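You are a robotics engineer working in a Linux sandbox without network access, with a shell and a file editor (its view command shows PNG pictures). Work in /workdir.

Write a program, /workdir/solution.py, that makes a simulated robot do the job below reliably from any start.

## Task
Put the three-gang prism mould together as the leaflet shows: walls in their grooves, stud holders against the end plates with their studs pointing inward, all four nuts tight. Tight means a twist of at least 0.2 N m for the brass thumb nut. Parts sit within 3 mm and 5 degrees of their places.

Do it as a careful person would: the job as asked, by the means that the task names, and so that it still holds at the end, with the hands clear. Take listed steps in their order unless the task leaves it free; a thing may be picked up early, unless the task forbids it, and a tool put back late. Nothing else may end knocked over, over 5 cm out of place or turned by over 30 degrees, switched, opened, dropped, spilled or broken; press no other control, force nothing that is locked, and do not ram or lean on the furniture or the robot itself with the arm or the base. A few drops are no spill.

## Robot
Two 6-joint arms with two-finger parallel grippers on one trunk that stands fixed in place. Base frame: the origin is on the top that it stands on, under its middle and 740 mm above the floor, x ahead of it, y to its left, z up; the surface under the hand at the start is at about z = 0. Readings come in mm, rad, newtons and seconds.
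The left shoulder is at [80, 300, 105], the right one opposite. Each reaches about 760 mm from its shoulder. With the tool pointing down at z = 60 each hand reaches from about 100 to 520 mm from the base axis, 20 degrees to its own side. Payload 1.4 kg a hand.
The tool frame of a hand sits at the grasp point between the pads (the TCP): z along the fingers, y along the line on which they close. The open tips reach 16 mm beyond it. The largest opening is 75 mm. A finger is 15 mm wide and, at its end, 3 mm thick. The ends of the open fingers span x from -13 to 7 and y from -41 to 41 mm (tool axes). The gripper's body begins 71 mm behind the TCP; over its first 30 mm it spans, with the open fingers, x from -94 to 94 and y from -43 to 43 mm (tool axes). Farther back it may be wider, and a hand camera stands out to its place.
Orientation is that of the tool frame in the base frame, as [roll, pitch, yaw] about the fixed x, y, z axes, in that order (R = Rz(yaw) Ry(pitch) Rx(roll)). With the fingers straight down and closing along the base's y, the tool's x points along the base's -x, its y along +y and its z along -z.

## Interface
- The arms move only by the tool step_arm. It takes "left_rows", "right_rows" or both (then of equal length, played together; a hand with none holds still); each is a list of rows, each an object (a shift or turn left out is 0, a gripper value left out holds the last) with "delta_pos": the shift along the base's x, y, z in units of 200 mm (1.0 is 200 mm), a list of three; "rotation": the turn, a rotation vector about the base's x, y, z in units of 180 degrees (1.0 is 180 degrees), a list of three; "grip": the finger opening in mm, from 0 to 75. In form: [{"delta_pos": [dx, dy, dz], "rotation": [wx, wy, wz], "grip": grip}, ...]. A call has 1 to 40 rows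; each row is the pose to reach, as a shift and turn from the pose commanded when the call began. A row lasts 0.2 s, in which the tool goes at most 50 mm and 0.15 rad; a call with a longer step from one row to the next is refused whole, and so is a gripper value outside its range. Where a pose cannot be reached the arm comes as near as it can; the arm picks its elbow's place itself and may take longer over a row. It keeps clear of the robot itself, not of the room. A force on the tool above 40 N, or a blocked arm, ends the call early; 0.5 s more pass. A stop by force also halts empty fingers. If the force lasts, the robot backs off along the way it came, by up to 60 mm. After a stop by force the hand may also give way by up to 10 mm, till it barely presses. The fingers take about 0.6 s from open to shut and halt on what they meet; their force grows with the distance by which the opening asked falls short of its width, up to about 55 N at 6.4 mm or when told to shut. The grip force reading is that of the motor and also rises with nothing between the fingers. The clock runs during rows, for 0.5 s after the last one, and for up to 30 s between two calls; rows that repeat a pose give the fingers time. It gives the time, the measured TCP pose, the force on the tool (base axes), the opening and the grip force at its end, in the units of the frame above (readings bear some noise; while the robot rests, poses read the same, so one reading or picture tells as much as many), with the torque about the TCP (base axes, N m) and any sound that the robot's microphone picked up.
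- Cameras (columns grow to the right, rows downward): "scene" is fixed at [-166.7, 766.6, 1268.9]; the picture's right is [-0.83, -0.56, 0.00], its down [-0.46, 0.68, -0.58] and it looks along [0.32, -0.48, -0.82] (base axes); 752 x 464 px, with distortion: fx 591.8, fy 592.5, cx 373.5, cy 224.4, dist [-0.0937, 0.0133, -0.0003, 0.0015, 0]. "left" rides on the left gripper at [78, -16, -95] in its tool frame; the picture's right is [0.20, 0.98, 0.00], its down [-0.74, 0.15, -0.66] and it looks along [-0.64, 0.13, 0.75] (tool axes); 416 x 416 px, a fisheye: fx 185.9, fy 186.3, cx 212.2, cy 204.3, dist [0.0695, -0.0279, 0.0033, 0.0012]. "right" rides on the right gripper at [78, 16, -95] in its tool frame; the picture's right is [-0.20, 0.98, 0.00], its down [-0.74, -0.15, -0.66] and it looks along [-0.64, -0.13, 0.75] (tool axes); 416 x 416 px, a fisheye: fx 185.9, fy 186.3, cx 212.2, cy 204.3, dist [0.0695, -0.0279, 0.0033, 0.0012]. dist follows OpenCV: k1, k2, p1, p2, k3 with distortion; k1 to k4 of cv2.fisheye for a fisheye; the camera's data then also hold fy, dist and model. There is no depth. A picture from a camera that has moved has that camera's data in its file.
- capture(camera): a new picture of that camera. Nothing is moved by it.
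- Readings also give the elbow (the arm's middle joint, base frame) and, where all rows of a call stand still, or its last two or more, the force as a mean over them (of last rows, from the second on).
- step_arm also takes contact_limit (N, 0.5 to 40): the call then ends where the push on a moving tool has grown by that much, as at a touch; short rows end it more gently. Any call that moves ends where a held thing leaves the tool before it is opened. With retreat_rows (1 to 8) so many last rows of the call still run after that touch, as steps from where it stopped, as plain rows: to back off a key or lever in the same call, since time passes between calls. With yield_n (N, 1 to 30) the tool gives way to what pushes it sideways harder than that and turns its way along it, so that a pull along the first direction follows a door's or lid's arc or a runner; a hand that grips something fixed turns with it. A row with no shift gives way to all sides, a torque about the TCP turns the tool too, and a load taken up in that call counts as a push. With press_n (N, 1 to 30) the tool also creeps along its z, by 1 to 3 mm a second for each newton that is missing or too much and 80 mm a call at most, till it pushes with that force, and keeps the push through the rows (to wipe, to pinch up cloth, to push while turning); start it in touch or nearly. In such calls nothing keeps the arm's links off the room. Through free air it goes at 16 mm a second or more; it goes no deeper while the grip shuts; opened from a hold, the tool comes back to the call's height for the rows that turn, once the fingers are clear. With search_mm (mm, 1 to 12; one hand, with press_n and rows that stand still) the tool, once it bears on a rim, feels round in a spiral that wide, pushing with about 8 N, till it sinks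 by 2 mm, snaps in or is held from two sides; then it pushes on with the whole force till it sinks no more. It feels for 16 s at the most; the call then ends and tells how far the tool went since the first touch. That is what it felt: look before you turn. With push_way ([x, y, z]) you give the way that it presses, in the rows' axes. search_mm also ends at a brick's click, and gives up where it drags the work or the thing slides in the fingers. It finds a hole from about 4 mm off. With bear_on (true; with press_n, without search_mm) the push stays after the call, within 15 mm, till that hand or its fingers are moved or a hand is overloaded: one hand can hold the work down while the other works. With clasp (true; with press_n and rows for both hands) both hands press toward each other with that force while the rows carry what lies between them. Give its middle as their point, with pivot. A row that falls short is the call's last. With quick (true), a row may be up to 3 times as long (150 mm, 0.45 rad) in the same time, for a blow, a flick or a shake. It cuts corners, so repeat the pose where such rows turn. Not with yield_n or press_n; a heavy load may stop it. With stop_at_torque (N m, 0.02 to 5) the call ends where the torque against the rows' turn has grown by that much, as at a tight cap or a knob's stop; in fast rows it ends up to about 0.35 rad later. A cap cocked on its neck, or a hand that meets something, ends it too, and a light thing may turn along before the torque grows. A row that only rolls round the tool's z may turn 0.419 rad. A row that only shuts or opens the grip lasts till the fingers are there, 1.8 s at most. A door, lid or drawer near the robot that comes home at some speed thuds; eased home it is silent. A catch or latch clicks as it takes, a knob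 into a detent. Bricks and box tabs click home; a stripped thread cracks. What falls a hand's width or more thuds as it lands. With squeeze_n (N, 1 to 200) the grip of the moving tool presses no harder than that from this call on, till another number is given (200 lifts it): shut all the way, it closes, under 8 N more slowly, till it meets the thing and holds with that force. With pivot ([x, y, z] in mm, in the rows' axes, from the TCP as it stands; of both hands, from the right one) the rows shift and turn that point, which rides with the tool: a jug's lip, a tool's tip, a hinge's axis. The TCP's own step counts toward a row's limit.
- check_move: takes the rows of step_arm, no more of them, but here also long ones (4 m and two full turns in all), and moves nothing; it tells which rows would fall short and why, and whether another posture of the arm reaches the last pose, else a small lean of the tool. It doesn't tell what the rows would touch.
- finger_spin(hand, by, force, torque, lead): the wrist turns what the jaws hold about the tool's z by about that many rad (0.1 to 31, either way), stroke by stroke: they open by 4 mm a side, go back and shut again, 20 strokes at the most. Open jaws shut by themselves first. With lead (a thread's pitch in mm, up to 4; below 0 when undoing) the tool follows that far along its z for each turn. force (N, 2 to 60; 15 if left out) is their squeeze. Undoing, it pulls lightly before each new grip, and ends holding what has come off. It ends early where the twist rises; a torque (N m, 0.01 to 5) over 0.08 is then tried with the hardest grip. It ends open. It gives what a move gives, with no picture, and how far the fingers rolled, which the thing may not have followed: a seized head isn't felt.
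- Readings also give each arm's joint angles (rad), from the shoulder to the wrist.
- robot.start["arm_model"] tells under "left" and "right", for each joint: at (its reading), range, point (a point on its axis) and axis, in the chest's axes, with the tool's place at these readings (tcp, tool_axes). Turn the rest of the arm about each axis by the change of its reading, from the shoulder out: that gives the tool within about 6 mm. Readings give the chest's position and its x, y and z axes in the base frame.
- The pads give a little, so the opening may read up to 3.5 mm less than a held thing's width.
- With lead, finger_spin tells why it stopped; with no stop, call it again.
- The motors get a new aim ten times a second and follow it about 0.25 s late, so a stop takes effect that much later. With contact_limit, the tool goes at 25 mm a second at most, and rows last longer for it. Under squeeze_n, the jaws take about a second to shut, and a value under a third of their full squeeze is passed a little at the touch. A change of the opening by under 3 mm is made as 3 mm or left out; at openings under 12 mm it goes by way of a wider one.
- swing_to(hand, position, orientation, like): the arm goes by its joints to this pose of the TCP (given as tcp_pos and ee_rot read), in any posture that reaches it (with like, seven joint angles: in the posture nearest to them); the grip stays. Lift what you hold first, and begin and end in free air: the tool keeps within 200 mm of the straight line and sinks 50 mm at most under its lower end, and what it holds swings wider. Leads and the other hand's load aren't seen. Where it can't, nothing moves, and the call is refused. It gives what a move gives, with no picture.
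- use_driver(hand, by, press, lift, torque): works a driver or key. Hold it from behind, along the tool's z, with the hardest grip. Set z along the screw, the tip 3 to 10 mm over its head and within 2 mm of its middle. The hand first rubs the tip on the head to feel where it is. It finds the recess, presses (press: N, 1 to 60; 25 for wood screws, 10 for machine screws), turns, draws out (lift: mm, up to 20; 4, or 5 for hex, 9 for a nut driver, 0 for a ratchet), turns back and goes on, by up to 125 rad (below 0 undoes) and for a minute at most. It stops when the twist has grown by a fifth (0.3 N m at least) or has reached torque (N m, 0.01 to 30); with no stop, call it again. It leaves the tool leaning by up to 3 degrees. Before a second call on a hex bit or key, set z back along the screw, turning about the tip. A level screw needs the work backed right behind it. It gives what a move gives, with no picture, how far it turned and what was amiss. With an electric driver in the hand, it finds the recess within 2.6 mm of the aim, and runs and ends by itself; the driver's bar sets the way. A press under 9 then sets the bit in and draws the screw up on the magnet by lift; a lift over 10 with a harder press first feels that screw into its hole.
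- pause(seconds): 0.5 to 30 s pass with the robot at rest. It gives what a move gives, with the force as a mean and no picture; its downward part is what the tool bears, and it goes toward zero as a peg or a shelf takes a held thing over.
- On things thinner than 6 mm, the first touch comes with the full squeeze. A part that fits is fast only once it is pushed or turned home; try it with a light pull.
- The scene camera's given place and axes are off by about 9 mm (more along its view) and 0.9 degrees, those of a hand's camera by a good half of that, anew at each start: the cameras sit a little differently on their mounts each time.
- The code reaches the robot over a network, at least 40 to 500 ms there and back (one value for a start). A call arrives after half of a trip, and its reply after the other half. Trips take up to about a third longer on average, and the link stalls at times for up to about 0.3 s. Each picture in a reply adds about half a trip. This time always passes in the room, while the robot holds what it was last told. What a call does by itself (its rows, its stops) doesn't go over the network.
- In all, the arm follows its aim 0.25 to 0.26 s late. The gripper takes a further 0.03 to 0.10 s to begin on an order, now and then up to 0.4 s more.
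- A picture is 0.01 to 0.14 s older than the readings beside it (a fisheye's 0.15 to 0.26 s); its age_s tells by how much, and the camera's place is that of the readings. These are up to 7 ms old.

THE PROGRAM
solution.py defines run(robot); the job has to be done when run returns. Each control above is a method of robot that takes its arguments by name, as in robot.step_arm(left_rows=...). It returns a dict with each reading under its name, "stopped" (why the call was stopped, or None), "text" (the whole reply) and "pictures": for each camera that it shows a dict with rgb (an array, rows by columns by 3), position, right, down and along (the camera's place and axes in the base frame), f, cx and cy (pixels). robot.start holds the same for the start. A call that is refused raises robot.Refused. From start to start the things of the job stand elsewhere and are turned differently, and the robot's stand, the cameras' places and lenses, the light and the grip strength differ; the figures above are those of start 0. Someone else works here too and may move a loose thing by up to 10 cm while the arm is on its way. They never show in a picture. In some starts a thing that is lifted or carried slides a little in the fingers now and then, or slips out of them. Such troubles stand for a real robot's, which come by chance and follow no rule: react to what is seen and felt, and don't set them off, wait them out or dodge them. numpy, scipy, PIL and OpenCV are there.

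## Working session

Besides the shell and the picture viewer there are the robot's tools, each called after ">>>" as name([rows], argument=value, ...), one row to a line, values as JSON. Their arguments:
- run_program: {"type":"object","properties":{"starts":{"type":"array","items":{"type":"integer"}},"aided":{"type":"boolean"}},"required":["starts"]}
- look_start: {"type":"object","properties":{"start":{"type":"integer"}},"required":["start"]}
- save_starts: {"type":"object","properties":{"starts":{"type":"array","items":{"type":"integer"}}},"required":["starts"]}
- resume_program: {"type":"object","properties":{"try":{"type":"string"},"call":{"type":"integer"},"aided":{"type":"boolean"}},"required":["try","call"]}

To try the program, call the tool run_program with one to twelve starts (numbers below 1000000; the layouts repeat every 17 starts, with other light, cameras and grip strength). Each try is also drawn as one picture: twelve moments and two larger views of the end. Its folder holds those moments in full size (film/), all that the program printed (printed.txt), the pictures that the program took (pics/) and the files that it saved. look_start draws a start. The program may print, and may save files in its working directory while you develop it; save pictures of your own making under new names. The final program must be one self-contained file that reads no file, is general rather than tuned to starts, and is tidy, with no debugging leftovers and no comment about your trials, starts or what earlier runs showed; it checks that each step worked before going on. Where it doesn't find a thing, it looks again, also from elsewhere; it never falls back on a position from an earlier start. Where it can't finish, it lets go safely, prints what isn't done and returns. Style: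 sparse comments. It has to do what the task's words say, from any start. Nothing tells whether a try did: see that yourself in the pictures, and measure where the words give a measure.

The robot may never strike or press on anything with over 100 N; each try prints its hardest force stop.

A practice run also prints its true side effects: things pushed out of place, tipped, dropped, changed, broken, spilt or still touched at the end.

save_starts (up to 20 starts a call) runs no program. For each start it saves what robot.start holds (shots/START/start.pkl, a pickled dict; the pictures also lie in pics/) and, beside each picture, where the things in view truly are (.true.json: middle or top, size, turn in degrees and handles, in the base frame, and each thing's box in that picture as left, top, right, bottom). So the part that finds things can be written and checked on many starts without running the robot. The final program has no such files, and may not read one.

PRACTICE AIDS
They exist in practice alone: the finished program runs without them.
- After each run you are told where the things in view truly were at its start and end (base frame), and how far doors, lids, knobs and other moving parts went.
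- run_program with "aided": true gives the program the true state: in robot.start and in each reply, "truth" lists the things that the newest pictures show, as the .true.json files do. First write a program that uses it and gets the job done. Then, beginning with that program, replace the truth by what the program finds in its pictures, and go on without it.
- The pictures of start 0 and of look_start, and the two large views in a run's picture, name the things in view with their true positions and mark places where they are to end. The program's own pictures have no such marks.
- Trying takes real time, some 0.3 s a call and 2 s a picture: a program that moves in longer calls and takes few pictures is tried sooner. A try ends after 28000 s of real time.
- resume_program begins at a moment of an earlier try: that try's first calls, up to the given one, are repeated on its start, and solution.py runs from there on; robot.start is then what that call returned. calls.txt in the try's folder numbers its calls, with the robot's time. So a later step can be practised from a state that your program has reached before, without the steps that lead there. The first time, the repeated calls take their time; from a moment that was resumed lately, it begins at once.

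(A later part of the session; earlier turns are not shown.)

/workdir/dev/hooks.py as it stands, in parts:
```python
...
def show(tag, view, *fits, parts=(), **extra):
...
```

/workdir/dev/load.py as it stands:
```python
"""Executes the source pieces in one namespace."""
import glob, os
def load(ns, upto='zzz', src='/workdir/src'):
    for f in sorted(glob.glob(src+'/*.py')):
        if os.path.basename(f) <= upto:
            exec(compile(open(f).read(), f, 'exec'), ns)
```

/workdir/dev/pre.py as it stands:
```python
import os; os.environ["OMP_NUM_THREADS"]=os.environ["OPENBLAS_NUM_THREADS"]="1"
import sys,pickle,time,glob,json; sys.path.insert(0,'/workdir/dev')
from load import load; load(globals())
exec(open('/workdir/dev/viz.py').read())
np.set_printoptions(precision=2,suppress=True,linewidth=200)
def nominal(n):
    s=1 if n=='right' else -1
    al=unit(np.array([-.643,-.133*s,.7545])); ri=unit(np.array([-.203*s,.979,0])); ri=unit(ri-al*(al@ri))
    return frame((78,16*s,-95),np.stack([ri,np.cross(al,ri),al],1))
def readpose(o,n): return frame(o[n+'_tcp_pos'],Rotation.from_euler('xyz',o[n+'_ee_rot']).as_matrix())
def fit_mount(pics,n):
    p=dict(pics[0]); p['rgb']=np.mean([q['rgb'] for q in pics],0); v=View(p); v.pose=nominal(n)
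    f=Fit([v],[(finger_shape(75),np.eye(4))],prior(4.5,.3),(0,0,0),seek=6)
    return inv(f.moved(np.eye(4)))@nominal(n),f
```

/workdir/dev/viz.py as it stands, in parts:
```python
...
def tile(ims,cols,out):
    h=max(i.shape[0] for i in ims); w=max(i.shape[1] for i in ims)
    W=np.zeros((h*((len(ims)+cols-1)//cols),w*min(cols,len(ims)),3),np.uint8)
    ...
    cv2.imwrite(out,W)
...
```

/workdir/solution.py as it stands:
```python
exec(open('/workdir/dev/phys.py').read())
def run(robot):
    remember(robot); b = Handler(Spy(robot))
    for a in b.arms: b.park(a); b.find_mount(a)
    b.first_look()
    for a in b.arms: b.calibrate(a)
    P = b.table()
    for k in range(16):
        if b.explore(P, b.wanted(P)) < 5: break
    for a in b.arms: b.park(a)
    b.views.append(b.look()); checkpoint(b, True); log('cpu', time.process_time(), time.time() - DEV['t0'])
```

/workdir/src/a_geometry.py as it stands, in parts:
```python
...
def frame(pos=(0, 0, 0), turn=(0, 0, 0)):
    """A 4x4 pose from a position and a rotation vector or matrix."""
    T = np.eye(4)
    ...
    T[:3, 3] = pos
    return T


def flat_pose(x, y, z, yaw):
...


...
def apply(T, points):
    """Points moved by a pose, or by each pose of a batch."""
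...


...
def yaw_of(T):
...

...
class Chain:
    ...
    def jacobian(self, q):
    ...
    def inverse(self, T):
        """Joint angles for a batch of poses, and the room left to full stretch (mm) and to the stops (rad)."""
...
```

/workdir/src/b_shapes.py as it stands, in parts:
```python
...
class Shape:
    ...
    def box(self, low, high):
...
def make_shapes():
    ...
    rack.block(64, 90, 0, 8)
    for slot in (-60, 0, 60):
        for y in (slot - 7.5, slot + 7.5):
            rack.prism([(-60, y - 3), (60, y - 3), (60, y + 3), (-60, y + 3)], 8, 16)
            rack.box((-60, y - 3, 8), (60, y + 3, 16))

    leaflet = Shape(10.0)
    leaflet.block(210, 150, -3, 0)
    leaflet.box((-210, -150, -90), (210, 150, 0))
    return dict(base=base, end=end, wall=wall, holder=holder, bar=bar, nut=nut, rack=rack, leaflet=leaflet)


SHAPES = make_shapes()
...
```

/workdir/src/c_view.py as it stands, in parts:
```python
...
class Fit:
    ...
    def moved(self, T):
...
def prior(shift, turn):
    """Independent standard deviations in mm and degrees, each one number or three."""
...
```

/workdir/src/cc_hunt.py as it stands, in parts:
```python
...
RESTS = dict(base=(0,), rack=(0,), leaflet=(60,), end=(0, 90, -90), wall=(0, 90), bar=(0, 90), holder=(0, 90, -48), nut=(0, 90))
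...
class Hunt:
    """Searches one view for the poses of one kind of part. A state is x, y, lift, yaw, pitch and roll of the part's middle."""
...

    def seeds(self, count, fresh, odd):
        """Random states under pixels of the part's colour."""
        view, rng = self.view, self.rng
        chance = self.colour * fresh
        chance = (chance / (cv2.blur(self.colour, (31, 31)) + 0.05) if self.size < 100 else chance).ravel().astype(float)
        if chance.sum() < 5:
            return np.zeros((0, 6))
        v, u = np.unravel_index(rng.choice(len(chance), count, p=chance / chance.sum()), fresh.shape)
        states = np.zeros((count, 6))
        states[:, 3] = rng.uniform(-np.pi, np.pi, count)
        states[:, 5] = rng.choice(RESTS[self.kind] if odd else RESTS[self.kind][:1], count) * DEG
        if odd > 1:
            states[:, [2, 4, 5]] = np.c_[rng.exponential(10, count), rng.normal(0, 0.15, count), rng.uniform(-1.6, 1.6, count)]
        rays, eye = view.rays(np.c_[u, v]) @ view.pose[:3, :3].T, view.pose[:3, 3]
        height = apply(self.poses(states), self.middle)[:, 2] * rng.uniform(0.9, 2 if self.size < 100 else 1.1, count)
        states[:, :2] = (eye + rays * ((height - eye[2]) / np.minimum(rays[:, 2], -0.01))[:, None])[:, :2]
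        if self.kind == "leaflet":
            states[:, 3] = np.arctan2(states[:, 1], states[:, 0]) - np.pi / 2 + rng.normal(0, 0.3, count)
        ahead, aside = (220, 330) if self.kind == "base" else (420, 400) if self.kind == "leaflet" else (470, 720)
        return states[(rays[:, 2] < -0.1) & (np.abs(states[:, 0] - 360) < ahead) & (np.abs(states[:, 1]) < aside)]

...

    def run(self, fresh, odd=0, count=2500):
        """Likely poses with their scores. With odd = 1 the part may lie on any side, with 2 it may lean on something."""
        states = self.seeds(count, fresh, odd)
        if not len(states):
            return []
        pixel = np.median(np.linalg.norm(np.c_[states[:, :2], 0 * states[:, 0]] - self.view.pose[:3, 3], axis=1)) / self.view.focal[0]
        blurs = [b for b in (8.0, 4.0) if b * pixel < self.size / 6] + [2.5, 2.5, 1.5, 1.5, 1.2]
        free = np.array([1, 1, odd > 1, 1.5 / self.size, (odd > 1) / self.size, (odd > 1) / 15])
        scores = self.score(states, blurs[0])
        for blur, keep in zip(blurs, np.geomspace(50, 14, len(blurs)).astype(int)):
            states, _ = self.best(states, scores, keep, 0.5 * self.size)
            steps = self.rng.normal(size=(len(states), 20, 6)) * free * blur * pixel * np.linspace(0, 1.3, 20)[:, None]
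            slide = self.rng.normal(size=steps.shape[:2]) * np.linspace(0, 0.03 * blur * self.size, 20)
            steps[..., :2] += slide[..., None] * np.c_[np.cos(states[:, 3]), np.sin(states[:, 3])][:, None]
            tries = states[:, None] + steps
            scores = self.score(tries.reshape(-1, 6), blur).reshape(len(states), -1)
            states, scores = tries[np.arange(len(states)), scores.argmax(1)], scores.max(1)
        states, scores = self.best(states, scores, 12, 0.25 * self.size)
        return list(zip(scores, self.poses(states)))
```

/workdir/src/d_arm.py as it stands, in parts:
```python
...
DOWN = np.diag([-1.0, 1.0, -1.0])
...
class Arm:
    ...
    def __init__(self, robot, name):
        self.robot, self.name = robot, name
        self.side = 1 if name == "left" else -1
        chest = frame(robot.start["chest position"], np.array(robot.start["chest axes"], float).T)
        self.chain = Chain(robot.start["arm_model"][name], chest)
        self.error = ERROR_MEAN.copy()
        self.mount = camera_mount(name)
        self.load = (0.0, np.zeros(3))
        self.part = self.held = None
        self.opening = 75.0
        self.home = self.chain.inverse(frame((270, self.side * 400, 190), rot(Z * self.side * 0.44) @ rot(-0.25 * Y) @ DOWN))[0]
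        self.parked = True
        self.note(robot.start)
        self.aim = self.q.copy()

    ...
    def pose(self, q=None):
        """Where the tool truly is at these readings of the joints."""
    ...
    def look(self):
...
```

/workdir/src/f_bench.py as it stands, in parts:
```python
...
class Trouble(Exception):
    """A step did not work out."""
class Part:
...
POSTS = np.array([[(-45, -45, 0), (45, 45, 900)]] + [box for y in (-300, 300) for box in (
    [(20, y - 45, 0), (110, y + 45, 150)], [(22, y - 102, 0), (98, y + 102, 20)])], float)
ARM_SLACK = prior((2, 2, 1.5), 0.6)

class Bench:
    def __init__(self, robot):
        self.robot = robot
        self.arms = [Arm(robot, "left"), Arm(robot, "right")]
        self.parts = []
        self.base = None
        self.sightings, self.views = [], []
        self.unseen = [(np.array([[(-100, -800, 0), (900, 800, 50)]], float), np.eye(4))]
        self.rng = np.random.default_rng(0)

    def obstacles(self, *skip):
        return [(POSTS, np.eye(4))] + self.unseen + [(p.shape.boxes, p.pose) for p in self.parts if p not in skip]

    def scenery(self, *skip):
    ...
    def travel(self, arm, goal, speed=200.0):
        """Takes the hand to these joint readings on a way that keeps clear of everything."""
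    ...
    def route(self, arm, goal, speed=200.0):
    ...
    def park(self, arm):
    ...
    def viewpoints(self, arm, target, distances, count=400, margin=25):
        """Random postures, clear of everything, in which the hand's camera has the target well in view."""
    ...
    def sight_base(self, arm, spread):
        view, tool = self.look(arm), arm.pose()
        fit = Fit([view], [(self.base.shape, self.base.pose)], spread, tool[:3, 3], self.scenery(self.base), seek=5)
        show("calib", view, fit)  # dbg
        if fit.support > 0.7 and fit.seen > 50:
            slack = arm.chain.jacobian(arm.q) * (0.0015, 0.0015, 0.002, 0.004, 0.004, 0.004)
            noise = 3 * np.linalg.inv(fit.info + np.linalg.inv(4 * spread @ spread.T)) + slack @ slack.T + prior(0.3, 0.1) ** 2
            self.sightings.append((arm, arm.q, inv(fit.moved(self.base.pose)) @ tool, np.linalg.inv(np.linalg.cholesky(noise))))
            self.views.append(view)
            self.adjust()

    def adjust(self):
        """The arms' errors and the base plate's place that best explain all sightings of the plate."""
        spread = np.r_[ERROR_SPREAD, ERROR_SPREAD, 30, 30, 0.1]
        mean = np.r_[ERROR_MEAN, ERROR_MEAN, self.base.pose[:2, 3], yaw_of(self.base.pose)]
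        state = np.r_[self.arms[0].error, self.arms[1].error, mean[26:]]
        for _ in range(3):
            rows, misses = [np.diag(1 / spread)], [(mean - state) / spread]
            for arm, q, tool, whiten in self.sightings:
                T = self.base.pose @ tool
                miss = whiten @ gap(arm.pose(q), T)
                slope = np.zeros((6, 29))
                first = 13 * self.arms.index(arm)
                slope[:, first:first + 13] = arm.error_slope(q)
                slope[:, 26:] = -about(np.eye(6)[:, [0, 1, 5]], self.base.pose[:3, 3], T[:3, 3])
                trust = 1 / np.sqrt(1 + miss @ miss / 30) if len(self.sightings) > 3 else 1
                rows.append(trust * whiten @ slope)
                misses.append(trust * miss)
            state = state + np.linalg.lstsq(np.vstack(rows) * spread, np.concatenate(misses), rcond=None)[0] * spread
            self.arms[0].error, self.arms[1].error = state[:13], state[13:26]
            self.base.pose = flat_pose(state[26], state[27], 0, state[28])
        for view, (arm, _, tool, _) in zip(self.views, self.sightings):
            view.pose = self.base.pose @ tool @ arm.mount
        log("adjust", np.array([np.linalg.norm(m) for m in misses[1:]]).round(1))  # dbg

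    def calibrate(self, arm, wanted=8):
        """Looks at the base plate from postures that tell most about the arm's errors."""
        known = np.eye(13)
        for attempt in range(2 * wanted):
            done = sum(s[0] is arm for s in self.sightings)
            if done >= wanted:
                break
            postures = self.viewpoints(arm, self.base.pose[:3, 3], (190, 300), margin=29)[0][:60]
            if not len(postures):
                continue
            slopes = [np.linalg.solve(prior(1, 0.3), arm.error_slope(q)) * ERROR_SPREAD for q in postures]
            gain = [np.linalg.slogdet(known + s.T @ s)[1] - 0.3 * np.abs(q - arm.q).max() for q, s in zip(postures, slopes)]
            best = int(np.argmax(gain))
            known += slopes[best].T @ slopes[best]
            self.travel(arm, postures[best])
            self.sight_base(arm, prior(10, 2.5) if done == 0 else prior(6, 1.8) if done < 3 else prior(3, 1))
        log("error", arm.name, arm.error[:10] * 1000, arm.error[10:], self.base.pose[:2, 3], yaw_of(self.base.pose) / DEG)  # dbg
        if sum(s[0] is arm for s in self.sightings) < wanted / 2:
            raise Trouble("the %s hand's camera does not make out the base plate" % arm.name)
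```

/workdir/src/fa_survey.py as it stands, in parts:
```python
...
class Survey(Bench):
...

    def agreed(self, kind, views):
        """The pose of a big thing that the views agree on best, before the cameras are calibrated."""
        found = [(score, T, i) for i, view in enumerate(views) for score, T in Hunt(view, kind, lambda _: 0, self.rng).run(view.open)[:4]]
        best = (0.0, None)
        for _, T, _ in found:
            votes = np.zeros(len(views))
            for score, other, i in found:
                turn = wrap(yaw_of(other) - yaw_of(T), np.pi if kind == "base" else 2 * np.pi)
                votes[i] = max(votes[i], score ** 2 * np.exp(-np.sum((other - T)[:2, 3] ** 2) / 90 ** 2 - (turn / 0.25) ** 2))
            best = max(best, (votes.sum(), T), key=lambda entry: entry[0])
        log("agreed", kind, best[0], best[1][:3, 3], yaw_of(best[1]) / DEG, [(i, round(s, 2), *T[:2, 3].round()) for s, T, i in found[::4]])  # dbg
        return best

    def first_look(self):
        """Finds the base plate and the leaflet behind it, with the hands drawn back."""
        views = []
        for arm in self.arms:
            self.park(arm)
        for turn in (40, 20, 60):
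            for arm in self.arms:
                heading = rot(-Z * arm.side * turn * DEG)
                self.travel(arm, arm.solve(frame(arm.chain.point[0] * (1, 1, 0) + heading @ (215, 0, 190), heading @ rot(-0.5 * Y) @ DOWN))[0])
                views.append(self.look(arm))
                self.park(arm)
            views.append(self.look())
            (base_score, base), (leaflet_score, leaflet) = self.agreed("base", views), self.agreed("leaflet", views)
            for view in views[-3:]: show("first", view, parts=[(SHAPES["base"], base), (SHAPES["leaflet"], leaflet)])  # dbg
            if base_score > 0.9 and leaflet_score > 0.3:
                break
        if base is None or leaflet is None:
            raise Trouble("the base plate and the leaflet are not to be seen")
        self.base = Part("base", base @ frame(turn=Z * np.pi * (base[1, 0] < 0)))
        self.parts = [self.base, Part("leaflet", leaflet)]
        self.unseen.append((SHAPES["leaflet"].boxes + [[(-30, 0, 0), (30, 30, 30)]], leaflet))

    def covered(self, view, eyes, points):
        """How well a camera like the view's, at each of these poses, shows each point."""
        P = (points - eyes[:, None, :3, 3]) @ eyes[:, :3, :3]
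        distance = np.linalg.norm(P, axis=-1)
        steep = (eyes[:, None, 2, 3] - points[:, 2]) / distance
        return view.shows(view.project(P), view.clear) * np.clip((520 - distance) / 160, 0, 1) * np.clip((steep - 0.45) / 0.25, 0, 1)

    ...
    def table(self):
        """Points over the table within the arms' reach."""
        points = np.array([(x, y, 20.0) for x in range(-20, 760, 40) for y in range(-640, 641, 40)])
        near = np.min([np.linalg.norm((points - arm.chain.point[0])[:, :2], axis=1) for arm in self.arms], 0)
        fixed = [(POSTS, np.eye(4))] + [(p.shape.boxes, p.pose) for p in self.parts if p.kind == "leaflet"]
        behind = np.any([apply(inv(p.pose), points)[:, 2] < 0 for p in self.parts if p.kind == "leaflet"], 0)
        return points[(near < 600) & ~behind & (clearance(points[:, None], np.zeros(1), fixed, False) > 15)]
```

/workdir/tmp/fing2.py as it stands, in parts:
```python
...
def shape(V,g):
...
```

>>> run_program(starts=[18,20])

```text
start 18: the program crashed; ended at 5 s after 4 calls; force stops 0; side effects: none; picture: runs/026_start18/film.png
truly, at the start (base frame, mm): studded base plate middle [401.0, 137.0, 34.0], turned -139.0 degrees; grooved end plate middle [713.0, 519.0, 20.0], turned 61.0 degrees; grooved end plate middle [693.0, 444.0, 20.0], turned 49.0 degrees; mould wall middle [492.0, 458.0, 20.0], turned -155.0 degrees; mould wall middle [546.0, 399.0, 20.0], turned -136.0 degrees; mould wall middle [567.0, 313.0, 20.0], turned -132.0 degrees; mould wall middle [715.0, 258.0, 20.0], turned 168.0 degrees; brass stud holder middle [149.0, 12.0, 28.0], turned -139.0 degrees; brass stud holder middle [104.0, -28.0, 28.0], turned -139.0 degrees; brass stud holder middle [253.0, 6.0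, 28.0], turned 41.0 degrees; brass stud holder middle [207.0, -33.0, 28.0], turned 41.0 degrees; brass stud holder middle [162.0, -72.0, 28.0], turned 41.0 degrees; blue clamp bar middle [189.0, -180.0, 5.0], turned 141.0 degrees; blue clamp bar middle [-41.0, -87.0, 5.0], turned 45.0 degrees; brass thumb nut middle [345.0, 411.0, 8.0], turned 59.0 degrees; brass thumb nut middle [234.0, 308.0, 8.0], turned -81.0 degrees
truly, at the end (base frame, mm): studded base plate middle [401.0, 137.0, 34.0], turned -139.0 degrees; grooved end plate middle [713.0, 519.0, 20.0], turned 61.0 degrees; grooved end plate middle [693.0, 444.0, 20.0], turned 49.0 degrees; mould wall middle [492.0, 458.0, 20.0], turned -155.0 degrees; mould wall middle [546.0, 399.0, 20.0], turned -136.0 degrees; mould wall middle [567.0, 313.0, 20.0], turned -132.0 degrees; mould wall middle [715.0, 258.0, 20.0], turned 168.0 degrees; brass stud holder middle [149.0, 12.0, 28.0], turned -139.0 degrees; brass stud holder middle [104.0, -28.0, 28.0], turned -139.0 degrees; brass stud holder middle [253.0, 6.0, 28.0], turned 41.0 degrees; brass stud holder middle [207.0, -33.0, 28.0], turned 41.0 degrees; brass stud holder middle [162.0, -72.0, 28.0], turned 41.0 degrees; blue clamp bar middle [189.0, -180.0, 5.0], turned 141.0 degrees; blue clamp bar middle [-41.0, -87.0, 5.0], turned 45.0 degrees; brass thumb nut middle [345.0, 411.0, 8.0], turned 59.0 degrees; brass thumb nut middle [234.0, 308.0, 8.0], turned -81.0 degrees
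Traceback (most recent call last):
  File "solution.py", line 4, in run
    for a in b.arms: b.park(a); b.find_mount(a)
                     ~~~~~~^^^
  File "/workdir/src/f_bench.py", line 100, in park
    self.route(arm, arm.home)
    ~~~~~~~~~~^^^^^^^^^^^^^^^
  File "/workdir/src/f_bench.py", line 97, in route
    raise Trouble("the %s arm was stopped on its way" % arm.name)
<run_path>.Trouble: the right arm was stopped on its way

start 20: the program crashed; ended at 91 s after 55 calls; force stops 0; side effects: none; picture: runs/026_start20/film.png
truly, at the start (base frame, mm): studded base plate middle [385.0, -78.0, 34.0], turned -84.0 degrees; grooved end plate middle [397.0, 420.0, 20.0], turned 52.0 degrees; grooved end plate middle [231.0, 317.0, 20.0], turned 84.0 degrees; mould wall middle [217.0, 189.0, 20.0], turned -82.0 degrees; mould wall middle [288.0, 167.0, 20.0], turned -108.0 degrees; mould wall middle [361.0, 164.0, 20.0], turned -85.0 degrees; mould wall middle [531.0, 253.0, 20.0], turned -120.0 degrees; brass stud holder middle [304.0, -280.0, 28.0], turned -88.0 degrees; brass stud holder middle [306.0, -340.0, 28.0], turned -88.0 degrees; brass stud holder middle [307.0, -400.0, 28.0], turned -88.0 degrees; brass stud holder middle [376.0, -263.0, 28.0], turned 92.0 degrees; brass stud holder middle [377.0, -323.0, 28.0], turned 92.0 degrees; brass stud holder middle [435.0, -348.0, 12.0], turned 160.0 degrees; blue clamp bar middle [443.0, -501.0, 5.0], turned -92.0 degrees; brass thumb nut middle [137.0, -57.0, 8.0], turned -148.0 degrees; brass thumb nut middle [238.0, -16.0, 8.0], turned 89.0 degrees
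truly, at the end (base frame, mm): studded base plate middle [385.0, -78.0, 34.0], turned -84.0 degrees; grooved end plate middle [397.0, 420.0, 20.0], turned 52.0 degrees; grooved end plate middle [231.0, 317.0, 20.0], turned 84.0 degrees; mould wall middle [217.0, 189.0, 20.0], turned -82.0 degrees; mould wall middle [288.0, 167.0, 20.0], turned -108.0 degrees; mould wall middle [361.0, 164.0, 20.0], turned -85.0 degrees; mould wall middle [531.0, 253.0, 20.0], turned -120.0 degrees; brass stud holder middle [304.0, -280.0, 28.0], turned -88.0 degrees; brass stud holder middle [306.0, -340.0, 28.0], turned -88.0 degrees; brass stud holder middle [307.0, -400.0, 28.0], turned -88.0 degrees; brass stud holder middle [376.0, -263.0, 28.0], turned 92.0 degrees; brass stud holder middle [377.0, -323.0, 28.0], turned 92.0 degrees; brass stud holder middle [435.0, -348.0, 12.0], turned 160.0 degrees; blue clamp bar middle [443.0, -501.0, 5.0], turned -92.0 degrees; blue clamp bar middle [182.0, -573.0, 5.0], turned 7.0 degrees; brass thumb nut middle [137.0, -57.0, 8.0], turned -148.0 degrees
/workdir/src/cc_hunt.py:69: RuntimeWarning: invalid value encountered in divide
  edges = np.sum(weight * seen * view.match(blur, uv, unit(along)[..., ::-1] * (1, -1)), 1) / np.sum(weight * (0.4 + 0.6 * seen), 1)
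Traceback (most recent call last):
  File "solution.py", line 6, in run
    for a in b.arms: b.calibrate(a)
                     ~~~~~~~~~~~^^^
  File "/workdir/src/f_bench.py", line 188, in calibrate
    raise Trouble("the %s hand's camera does not make out the base plate" % arm.name)
<run_path>.Trouble: the left hand's camera does not make out the base plate
```

```bash
cd /workdir; for d in runs/026*; do grep -Ev "route|adjust" $d/log.txt | cut -c1-200; done
```

```text
[2 2s] mount left [ 7.1   6.4  -2.55] 0.98
[3 4s] STOPPED stopped in row 7 (right hand): the arm was blocked; the commanded pose is now the measured one
[3 4s] TEXT the right forearm leant on something, up to 22 N | stops so far: 1 | stopped in row 7 (right hand): the arm was blocked; the commanded pose is now the measured one
[4 5s] TEXT stops so far: 1
[2 2s] mount left [ 7.06 -2.93 -5.44] 0.98
[4 5s] mount right [ 6.55 -6.64 -5.93] 0.99
[13 20s] agreed base 0.47 [404.21 -56.66  -0.15] -84.27 [(0, 0.56, 359.0, 6.0), (1, 0.56, 538.0, -135.0), (2, 0.64, 404.0, -57.0)]
[13 20s] agreed leaflet 0.58 [621.5  -50.57 131.2 ] -89.13 [(0, 0.48, 684.0, 242.0), (1, 0.47, 658.0, -89.0), (2, 0.7, 621.0, -51.0)]
[20 32s] agreed base 0.92 [359.35  -6.95  -0.15] 6.07 [(0, 0.55, 359.0, 5.0), (1, 0.69, 533.0, -150.0), (2, 0.63, 403.0, -57.0), (3, 0.62, 359.0, -7.0), (4, 0.56, 511.0, -149.0), (5, 0.67, 400.0, -59.
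[20 32s] agreed leaflet 1.19 [623.42 -51.14 131.2 ] -89.95 [(0, 0.49, 689.0, 242.0), (1, 0.5, 695.0, -74.0), (2, 0.46, 638.0, -60.0), (3, 0.48, 364.0, -449.0), (4, 0.43, 638.0, -62.0), (5, 0.75, 623.0
[55 90s] error left [ 0.   0.   0.   0.   0.   0.   1.5  8.  11.  15. ] [0. 0. 0.] [359.35  -6.95] 6.07
```

```bash
cd /workdir; python - <<'E'
exec(open('/workdir/dev/pre.py').read())
f=sorted(glob.glob('runs/026_start18/film/*')); print(f)
ims=[cv2.imread(f[-1]),cv2.imread('shots/1/pics/000_right.png'),cv2.imread('shots/1/pics/000_left.png')]
top=np.hstack([cv2.resize(i,(i.shape[1]*464//i.shape[0],464)) for i in ims])
g=sorted(glob.glob('runs/026_start20/dbg/0013_first*.jpg')); ims=[cv2.imread(p) for p in g]
bot=np.hstack([cv2.resize(i,(i.shape[1]*464//i.shape[0],464),interpolation=cv2.INTER_AREA) for i in ims])
tile([top,bot],1,'tmp/a.png')
E
```

```text
['runs/026_start18/film/00_0s.png', 'runs/026_start18/film/01_0s.png', 'runs/026_start18/film/02_0s.png', 'runs/026_start18/film/03_5s.png', 'runs/026_start18/film/04_5s.png', 'runs/026_start18/film/05_5s.png', 'runs/026_start18/film/06_5s.png', 'runs/026_start18/film/07_5s.png', 'runs/026_start18/film/08_5s.png', 'runs/026_start18/film/09_5s.png', 'runs/026_start18/film/10_5s.png', 'runs/026_start18/film/11_5s.png']
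```

View /workdir/tmp/a.png

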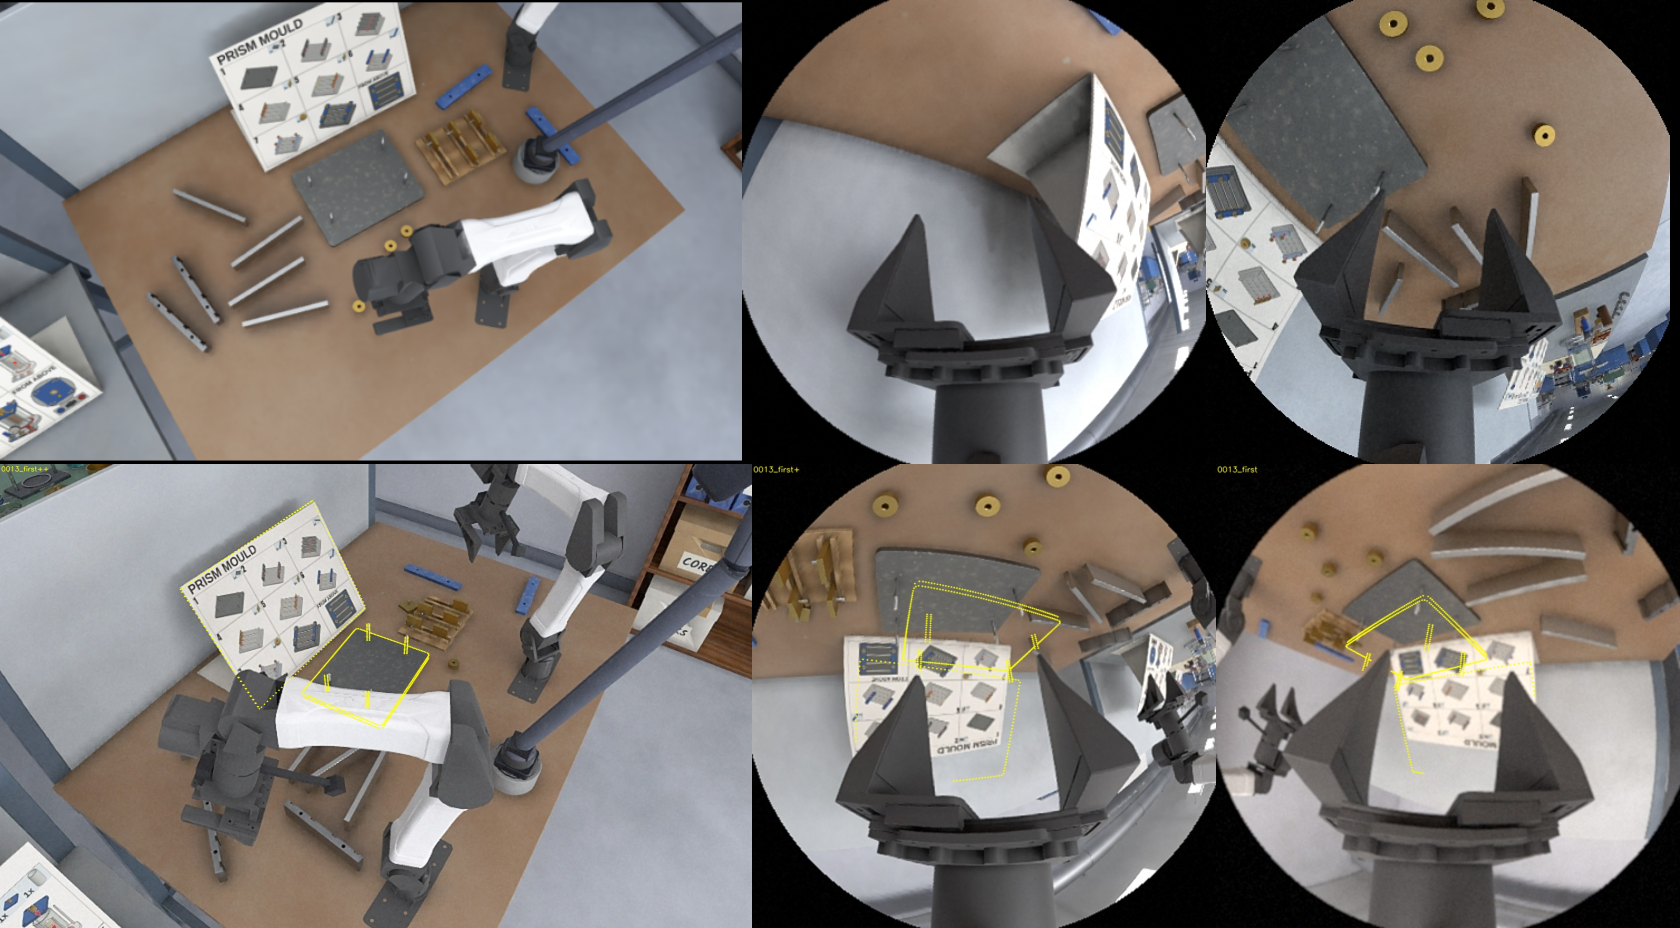

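```bash
cd /workdir; python - <<'E'
p='src/cc_hunt.py'; s=open(p).read()
s=s.replace("def seeds(self, count, fresh, odd):","def seeds(self, count, fresh, rests, wobble):")
s=s.replace('''        states[:, 5] = rng.choice(RESTS[self.kind] if odd else RESTS[self.kind][:1], count) * DEG
        if odd > 1:
            states[:, [2, 4, 5]] = np.c_[rng.exponential(10, count), rng.normal(0, 0.15, count), rng.uniform(-1.6, 1.6, count)]
''','''        states[:, [2, 4, 5]] = rng.normal(size=(count, 3)) * wobble
        states[:, 5] += rng.choice(RESTS[self.kind][:rests], count) * DEG
''')
s=s.replace('''    def run(self, fresh, odd=0, count=2500):
        """Likely poses with their scores. With odd = 1 the part may lie on any side, with 2 it may lean on something."""
        states = self.seeds(count, fresh, odd)''','''    def run(self, fresh, rests=1, wobble=(0, 0, 0), count=2500):
        """Likely poses with their scores, in the first so many rests, give or take a wobble in lift, pitch and roll."""
        states = self.seeds(count, fresh, rests, wobble)''')
s=s.replace("free = np.array([1, 1, odd > 1, 1.5 / self.size, (odd > 1) / self.size, (odd > 1) / 15])","free = np.r_[1, 1, wobble[0] / 10, 1.5 / self.size, np.sign(wobble[1:]) / (self.size, np.ptp(self.corners[:, 1:], axis=0).max() / 2)]")
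s=s.replace("/ np.sum(weight * (0.4 + 0.6 * seen), 1)","/ (np.sum(weight * (0.4 + 0.6 * seen), 1) + 1)")
open(p,'w').write(s)
p='src/b_shapes.py'; s=open(p).read()
s=s.replace('''    leaflet.box((-210, -150, -90), (210, 150, 0))
''','''    leaflet.box((-210, -150, -90), (210, 150, 0))
    leaflet.box((-210, -90, -175), (210, 30, 0))
''')
open(p,'w').write(s)
p='src/d_arm.py'; s=open(p).read()
s=s.replace("self.home = self.chain.inverse(frame((270, self.side * 400, 190), rot(Z * self.side * 0.44) @ rot(-0.25 * Y) @ DOWN))[0]",
"self.home = self.chain.inverse(frame(self.chain.point[0] * (1, 1, 0), Z * self.side * 0.44) @ frame((150, 0, 185), DOWN))[0]")
s=s.replace("self.part = self.held = None","self.part = self.held = self.view = None")
open(p,'w').write(s)
p='src/f_bench.py'; s=open(p).read()
s=s.replace('''        return [(POSTS, np.eye(4))] + self.unseen + [(p.shape.boxes, p.pose) for p in self.parts if p not in skip]
''','''        return self.fixtures + self.unseen + [(p.shape.boxes, p.pose) for p in self.parts if p not in skip]
''')
s=s.replace('''        self.unseen = [''','''        self.fixtures = [(POSTS, np.eye(4))]
        self.unseen = [''')
s=s.replace("ARM_SLACK =","PARTITION = np.array([[(-900, 85, 0), (900, 300, 900)]], float)\nARM_SLACK =")
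open(p,'w').write(s)
p='src/fa_survey.py'; s=open(p).read()
a=s.index("    def agreed"); b=s.index("    def covered")
s=s[:a]+'''    def put_leaflet(self, pose):
        """Notes the leaflet, and the partition that stands behind it."""
        self.parts = [p for p in self.parts if p.kind != "leaflet"] + [Part("leaflet", pose)]
        self.fixtures[1:] = [(PARTITION, flat_pose(pose[0, 3], pose[1, 3], 0, yaw_of(pose)))]

    def first_look(self):
        """Finds the leaflet and then the base plate before it, while the cameras are not yet calibrated."""
        leaflets, bases = [], []
        for pan in (0, -0.8, 0.7):
            for arm in self.arms:
                self.route(arm, arm.home + np.eye(6)[0] * pan * arm.side * arm.chain.axis[0][2])
            view = self.look()
            leaflets += Hunt(view, "leaflet", lambda _: 0, self.rng).run(view.open)
            bases += Hunt(view, "base", lambda _: 0, self.rng).run(view.open)
            leaflets.sort(key=lambda entry: -entry[0])
            log("leaflet", [(round(s, 2), *T[:2, 3].round()) for s, T in leaflets[:3]])  # dbg
            show("first", view, parts=[(SHAPES["leaflet"], leaflets[0][1]), (SHAPES["base"], bases[0][1])])  # dbg
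            if leaflets and leaflets[0][0] > 0.6:
                break
        if not leaflets:
            raise Trouble("the leaflet is not to be seen")
        leaflet = leaflets[0][1]
        self.put_leaflet(leaflet)
        self.unseen.append((SHAPES["leaflet"].boxes + [[(-25, 0, 0), (25, 25, 25)]], leaflet))
        target = apply(flat_pose(leaflet[0, 3], leaflet[1, 3], 0, yaw_of(leaflet)), (0, -215, 0))
        bases = sorted((entry for entry in bases if np.linalg.norm(entry[1][:3, 3] - target) < 200), key=lambda entry: -entry[0])[:2]
        for arm in 4 * sorted(self.arms, key=lambda arm: -arm.side * target[1]):
            postures, tools = self.viewpoints(arm, target, (270, 350), 1000, 29)
            if not len(postures):
                continue
            self.travel(arm, postures[np.argmin(np.linalg.norm(((tools @ arm.mount)[:, :3, 3] - target)[:, :2], axis=1))])
            view = self.look(arm)
            guesses = Hunt(view, "base", lambda _: -20, self.rng).run(view.open, 1, (25, 0.04, 0.04))[:3] + bases
            fits = [(Fit([view], [(SHAPES["base"], T)], prior(10, 2.5), T[:3, 3], seek=4), T) for _, T in guesses]
            fit, T = max(fits, key=lambda entry: entry[0].merit, default=(None, None))
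            log("base", [(round(s, 2), round(f.support, 2), round(f.seen), *f.moved(T)[:3, 3].round()) for (s, _), (f, T) in zip(guesses, fits)])  # dbg
            show("first", view, fit)  # dbg
            if fit and fit.support > 0.75 and fit.seen > 60:
                T = fit.moved(T)
                self.base = Part("base", flat_pose(T[0, 3], T[1, 3], 0, yaw_of(T) + np.pi * (T[1, 0] < 0)))
                self.parts.append(self.base)
                self.note_base(arm, view, T @ frame(turn=Z * np.pi * (T[1, 0] < 0)), prior(3, 0.7) ** 2)
                return
        raise Trouble("the base plate is not to be seen")

'''+s[b:]
s=s.replace('''        fixed = [(POSTS, np.eye(4))] + [(p.shape.boxes, p.pose) for p in self.parts if p.kind == "leaflet"]
        behind = np.any([apply(inv(p.pose), points)[:, 2] < 0 for p in self.parts if p.kind == "leaflet"], 0)
        return points[(near < 600) & ~behind & (''','''        fixed = self.fixtures + [(p.shape.boxes, p.pose) for p in self.parts if p.kind == "leaflet"]
        ahead = apply(inv(self.fixtures[1][1]), points)[:, 1] < 60
        return points[(near < 600) & ahead & (''')
open(p,'w').write(s)
p='src/f_bench.py'; s=open(p).read()
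a=s.index("            slack = arm.chain.jacobian"); b=s.index("    def adjust")
s=s[:a]+'''            self.note_base(arm, view, fit.moved(self.base.pose), 3 * np.linalg.inv(fit.info + np.linalg.inv(4 * spread @ spread.T)))

    def note_base(self, arm, view, seen, noise):
        slack = arm.chain.jacobian(arm.q) * (0.0015, 0.0015, 0.002, 0.004, 0.004, 0.004)
        noise = noise + slack @ slack.T + prior(0.3, 0.1) ** 2
        self.sightings.append((arm, arm.q, inv(seen) @ arm.pose(), np.linalg.inv(np.linalg.cholesky(noise))))
        self.views.append(view)
        self.adjust()

'''+s[b:]
s=s.replace("prior(10, 2.5) if done == 0 else prior(6, 1.8) if done < 3 else prior(3, 1)","prior(14, 2.5) if done < 2 else prior(6, 1.8) if done < 4 else prior(3, 1)")
open(p,'w').write(s)
E
sed -i 's/for a in b.arms: b.calibrate(a)/for a in sorted(b.arms, key=lambda a: a.parked): b.calibrate(a)/' solution.py
python - <<'E'
p='/workdir/src/fa_survey.py'; s=open(p).read()
s=s.replace('''        if not leaflets:
''','''        for arm in self.arms:
            self.park(arm)
        if not leaflets:
''')
open(p,'w').write(s)
E
```

```text
(no output)
```

>>> run_program(starts=[18,20,30])

```text
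start 18: the program crashed; ended at 24 s after 16 calls; force stops 0; side effects: none; picture: runs/027_start18/film.png
truly, at the start (base frame, mm): studded base plate middle [401.0, 137.0, 34.0], turned -139.0 degrees; grooved end plate middle [713.0, 519.0, 20.0], turned 61.0 degrees; grooved end plate middle [693.0, 444.0, 20.0], turned 49.0 degrees; mould wall middle [492.0, 458.0, 20.0], turned -155.0 degrees; mould wall middle [546.0, 399.0, 20.0], turned -136.0 degrees; mould wall middle [567.0, 313.0, 20.0], turned -132.0 degrees; mould wall middle [715.0, 258.0, 20.0], turned 168.0 degrees; brass stud holder middle [149.0, 12.0, 28.0], turned -139.0 degrees; brass stud holder middle [104.0, -28.0, 28.0], turned -139.0 degrees; brass stud holder middle [253.0, 6.0, 28.0], turned 41.0 degrees; brass stud holder middle [207.0, -33.0, 28.0], turned 41.0 degrees; brass stud holder middle [162.0, -72.0, 28.0], turned 41.0 degrees; blue clamp bar middle [189.0, -180.0, 5.0], turned 141.0 degrees; blue clamp bar middle [-41.0, -87.0, 5.0], turned 45.0 degrees; brass thumb nut middle [345.0, 411.0, 8.0], turned 59.0 degrees; brass thumb nut middle [234.0, 308.0, 8.0], turned -81.0 degrees
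truly, at the end (base frame, mm): studded base plate middle [401.0, 137.0, 34.0], turned -139.0 degrees; grooved end plate middle [713.0, 519.0, 20.0], turned 61.0 degrees; grooved end plate middle [693.0, 444.0, 20.0], turned 49.0 degrees; mould wall middle [492.0, 458.0, 20.0], turned -155.0 degrees; mould wall middle [546.0, 399.0, 20.0], turned -136.0 degrees; mould wall middle [567.0, 313.0, 20.0], turned -132.0 degrees; mould wall middle [715.0, 258.0, 20.0], turned 168.0 degrees; brass stud holder middle [137.0, 232.0, 20.0], turned 159.0 degrees; brass stud holder middle [149.0, 12.0, 28.0], turned -139.0 degrees; brass stud holder middle [104.0, -28.0, 28.0], turned -139.0 degrees; brass stud holder middle [253.0, 6.0, 28.0], turned 41.0 degrees; brass stud holder middle [207.0, -33.0, 28.0], turned 41.0 degrees; brass stud holder middle [162.0, -72.0, 28.0], turned 41.0 degrees; blue clamp bar middle [189.0, -180.0, 5.0], turned 141.0 degrees; blue clamp bar middle [-41.0, -87.0, 5.0], turned 45.0 degrees; brass thumb nut middle [345.0, 411.0, 8.0], turned 59.0 degrees
Traceback (most recent call last):
  File "solution.py", line 5, in run
    b.first_look()
    ~~~~~~~~~~~~^^
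  File "/workdir/src/fa_survey.py", line 36, in first_look
    self.park(arm)
    ~~~~~~~~~^^^^^
  File "/workdir/src/f_bench.py", line 102, in park
    self.route(arm, arm.home)
    ~~~~~~~~~~^^^^^^^^^^^^^^^
  File "/workdir/src/f_bench.py", line 99, in route
    raise Trouble("the %s arm was stopped on its way" % arm.name)
<run_path>.Trouble: the right arm was stopped on its way

start 20: the program crashed; ended at 155 s after 88 calls; force stops 0; side effects: none; picture: runs/027_start20/film.png
truly, at the start (base frame, mm): studded base plate middle [385.0, -78.0, 34.0], turned -84.0 degrees; grooved end plate middle [397.0, 420.0, 20.0], turned 52.0 degrees; grooved end plate middle [231.0, 317.0, 20.0], turned 84.0 degrees; mould wall middle [217.0, 189.0, 20.0], turned -82.0 degrees; mould wall middle [288.0, 167.0, 20.0], turned -108.0 degrees; mould wall middle [361.0, 164.0, 20.0], turned -85.0 degrees; mould wall middle [531.0, 253.0, 20.0], turned -120.0 degrees; brass stud holder middle [304.0, -280.0, 28.0], turned -88.0 degrees; brass stud holder middle [306.0, -340.0, 28.0], turned -88.0 degrees; brass stud holder middle [307.0, -400.0, 28.0], turned -88.0 degrees; brass stud holder middle [376.0, -263.0, 28.0], turned 92.0 degrees; brass stud holder middle [377.0, -323.0, 28.0], turned 92.0 degrees; brass stud holder middle [435.0, -348.0, 12.0], turned 160.0 degrees; blue clamp bar middle [443.0, -501.0, 5.0], turned -92.0 degrees; brass thumb nut middle [137.0, -57.0, 8.0], turned -148.0 degrees; brass thumb nut middle [238.0, -16.0, 8.0], turned 89.0 degrees
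truly, at the end (base frame, mm): studded base plate middle [385.0, -78.0, 34.0], turned -84.0 degrees; grooved end plate middle [397.0, 420.0, 20.0], turned 52.0 degrees; grooved end plate middle [231.0, 317.0, 20.0], turned 84.0 degrees; mould wall middle [217.0, 189.0, 20.0], turned -82.0 degrees; mould wall middle [288.0, 167.0, 20.0], turned -108.0 degrees; mould wall middle [361.0, 164.0, 20.0], turned -85.0 degrees; mould wall middle [531.0, 253.0, 20.0], turned -120.0 degrees; brass stud holder middle [304.0, -280.0, 28.0], turned -88.0 degrees; brass stud holder middle [306.0, -340.0, 28.0], turned -88.0 degrees; brass stud holder middle [307.0, -400.0, 28.0], turned -88.0 degrees; brass stud holder middle [376.0, -263.0, 28.0], turned 92.0 degrees; brass stud holder middle [377.0, -323.0, 28.0], turned 92.0 degrees; brass stud holder middle [435.0, -348.0, 12.0], turned 160.0 degrees; blue clamp bar middle [443.0, -501.0, 5.0], turned -92.0 degrees; blue clamp bar middle [182.0, -573.0, 5.0], turned 7.0 degrees; brass thumb nut middle [137.0, -57.0, 8.0], turned -148.0 degrees
Traceback (most recent call last):
  File "solution.py", line 9, in run
    if b.explore(P, b.wanted(P)) < 5: break
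       ~~~~~~~~~^^^^^^^^^^^^^^^^
  File "/workdir/src/fa_survey.py", line 84, in explore
    self.travel(arm, posture)
    ~~~~~~~~~~~^^^^^^^^^^^^^^
  File "/workdir/src/f_bench.py", line 70, in travel
    self.route(arm, goal, speed)
    ~~~~~~~~~~^^^^^^^^^^^^^^^^^^
  File "/workdir/src/f_bench.py", line 93, in route
    raise Trouble("no free way for the %s hand" % arm.name)
<run_path>.Trouble: no free way for the left hand

start 30: the program ran to its end; ended at 150 s after 88 calls; force stops 0; side effects: none; picture: runs/027_start30/film.png
truly, at the start (base frame, mm): studded base plate middle [349.0, -23.0, 34.0], turned -88.0 degrees; grooved end plate middle [318.0, 466.0, 20.0], turned -67.0 degrees; grooved end plate middle [388.0, 395.0, 20.0], turned 95.0 degrees; mould wall middle [243.0, 212.0, 20.0], turned -95.0 degrees; mould wall middle [387.0, 245.0, 20.0], turned -88.0 degrees; mould wall middle [326.0, 250.0, 20.0], turned -102.0 degrees; mould wall middle [506.0, 307.0, 20.0], turned 21.0 degrees; brass stud holder middle [276.0, -214.0, 28.0], turned -118.0 degrees; brass stud holder middle [248.0, -268.0, 28.0], turned -118.0 degrees; brass stud holder middle [220.0, -321.0, 28.0], turned -118.0 degrees; brass stud holder middle [347.0, -235.0, 28.0], turned 62.0 degrees; brass stud holder middle [319.0, -288.0, 28.0], turned 62.0 degrees; brass stud holder middle [291.0, -341.0, 28.0], turned 62.0 degrees; blue clamp bar middle [300.0, -429.0, 5.0], turned 88.0 degrees; blue clamp bar middle [284.0, -551.0, 5.0], turned 127.0 degrees; brass thumb nut middle [88.0, 117.0, 8.0], turned 102.0 degrees
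truly, at the end (base frame, mm): studded base plate middle [349.0, -23.0, 34.0], turned -88.0 degrees; grooved end plate middle [318.0, 466.0, 20.0], turned -67.0 degrees; grooved end plate middle [388.0, 395.0, 20.0], turned 95.0 degrees; mould wall middle [243.0, 212.0, 20.0], turned -95.0 degrees; mould wall middle [387.0, 245.0, 20.0], turned -88.0 degrees; mould wall middle [326.0, 250.0, 20.0], turned -102.0 degrees; mould wall middle [506.0, 307.0, 20.0], turned 21.0 degrees; brass stud holder middle [276.0, -214.0, 28.0], turned -118.0 degrees; brass stud holder middle [248.0, -268.0, 28.0], turned -118.0 degrees; brass stud holder middle [220.0, -321.0, 28.0], turned -118.0 degrees; brass stud holder middle [347.0, -235.0, 28.0], turned 62.0 degrees; brass stud holder middle [319.0, -288.0, 28.0], turned 62.0 degrees; brass stud holder middle [291.0, -341.0, 28.0], turned 62.0 degrees; blue clamp bar middle [300.0, -429.0, 5.0], turned 88.0 degrees; blue clamp bar middle [284.0, -551.0, 5.0], turned 127.0 degrees; brass thumb nut middle [88.0, 117.0, 8.0], turned 102.0 degrees
```

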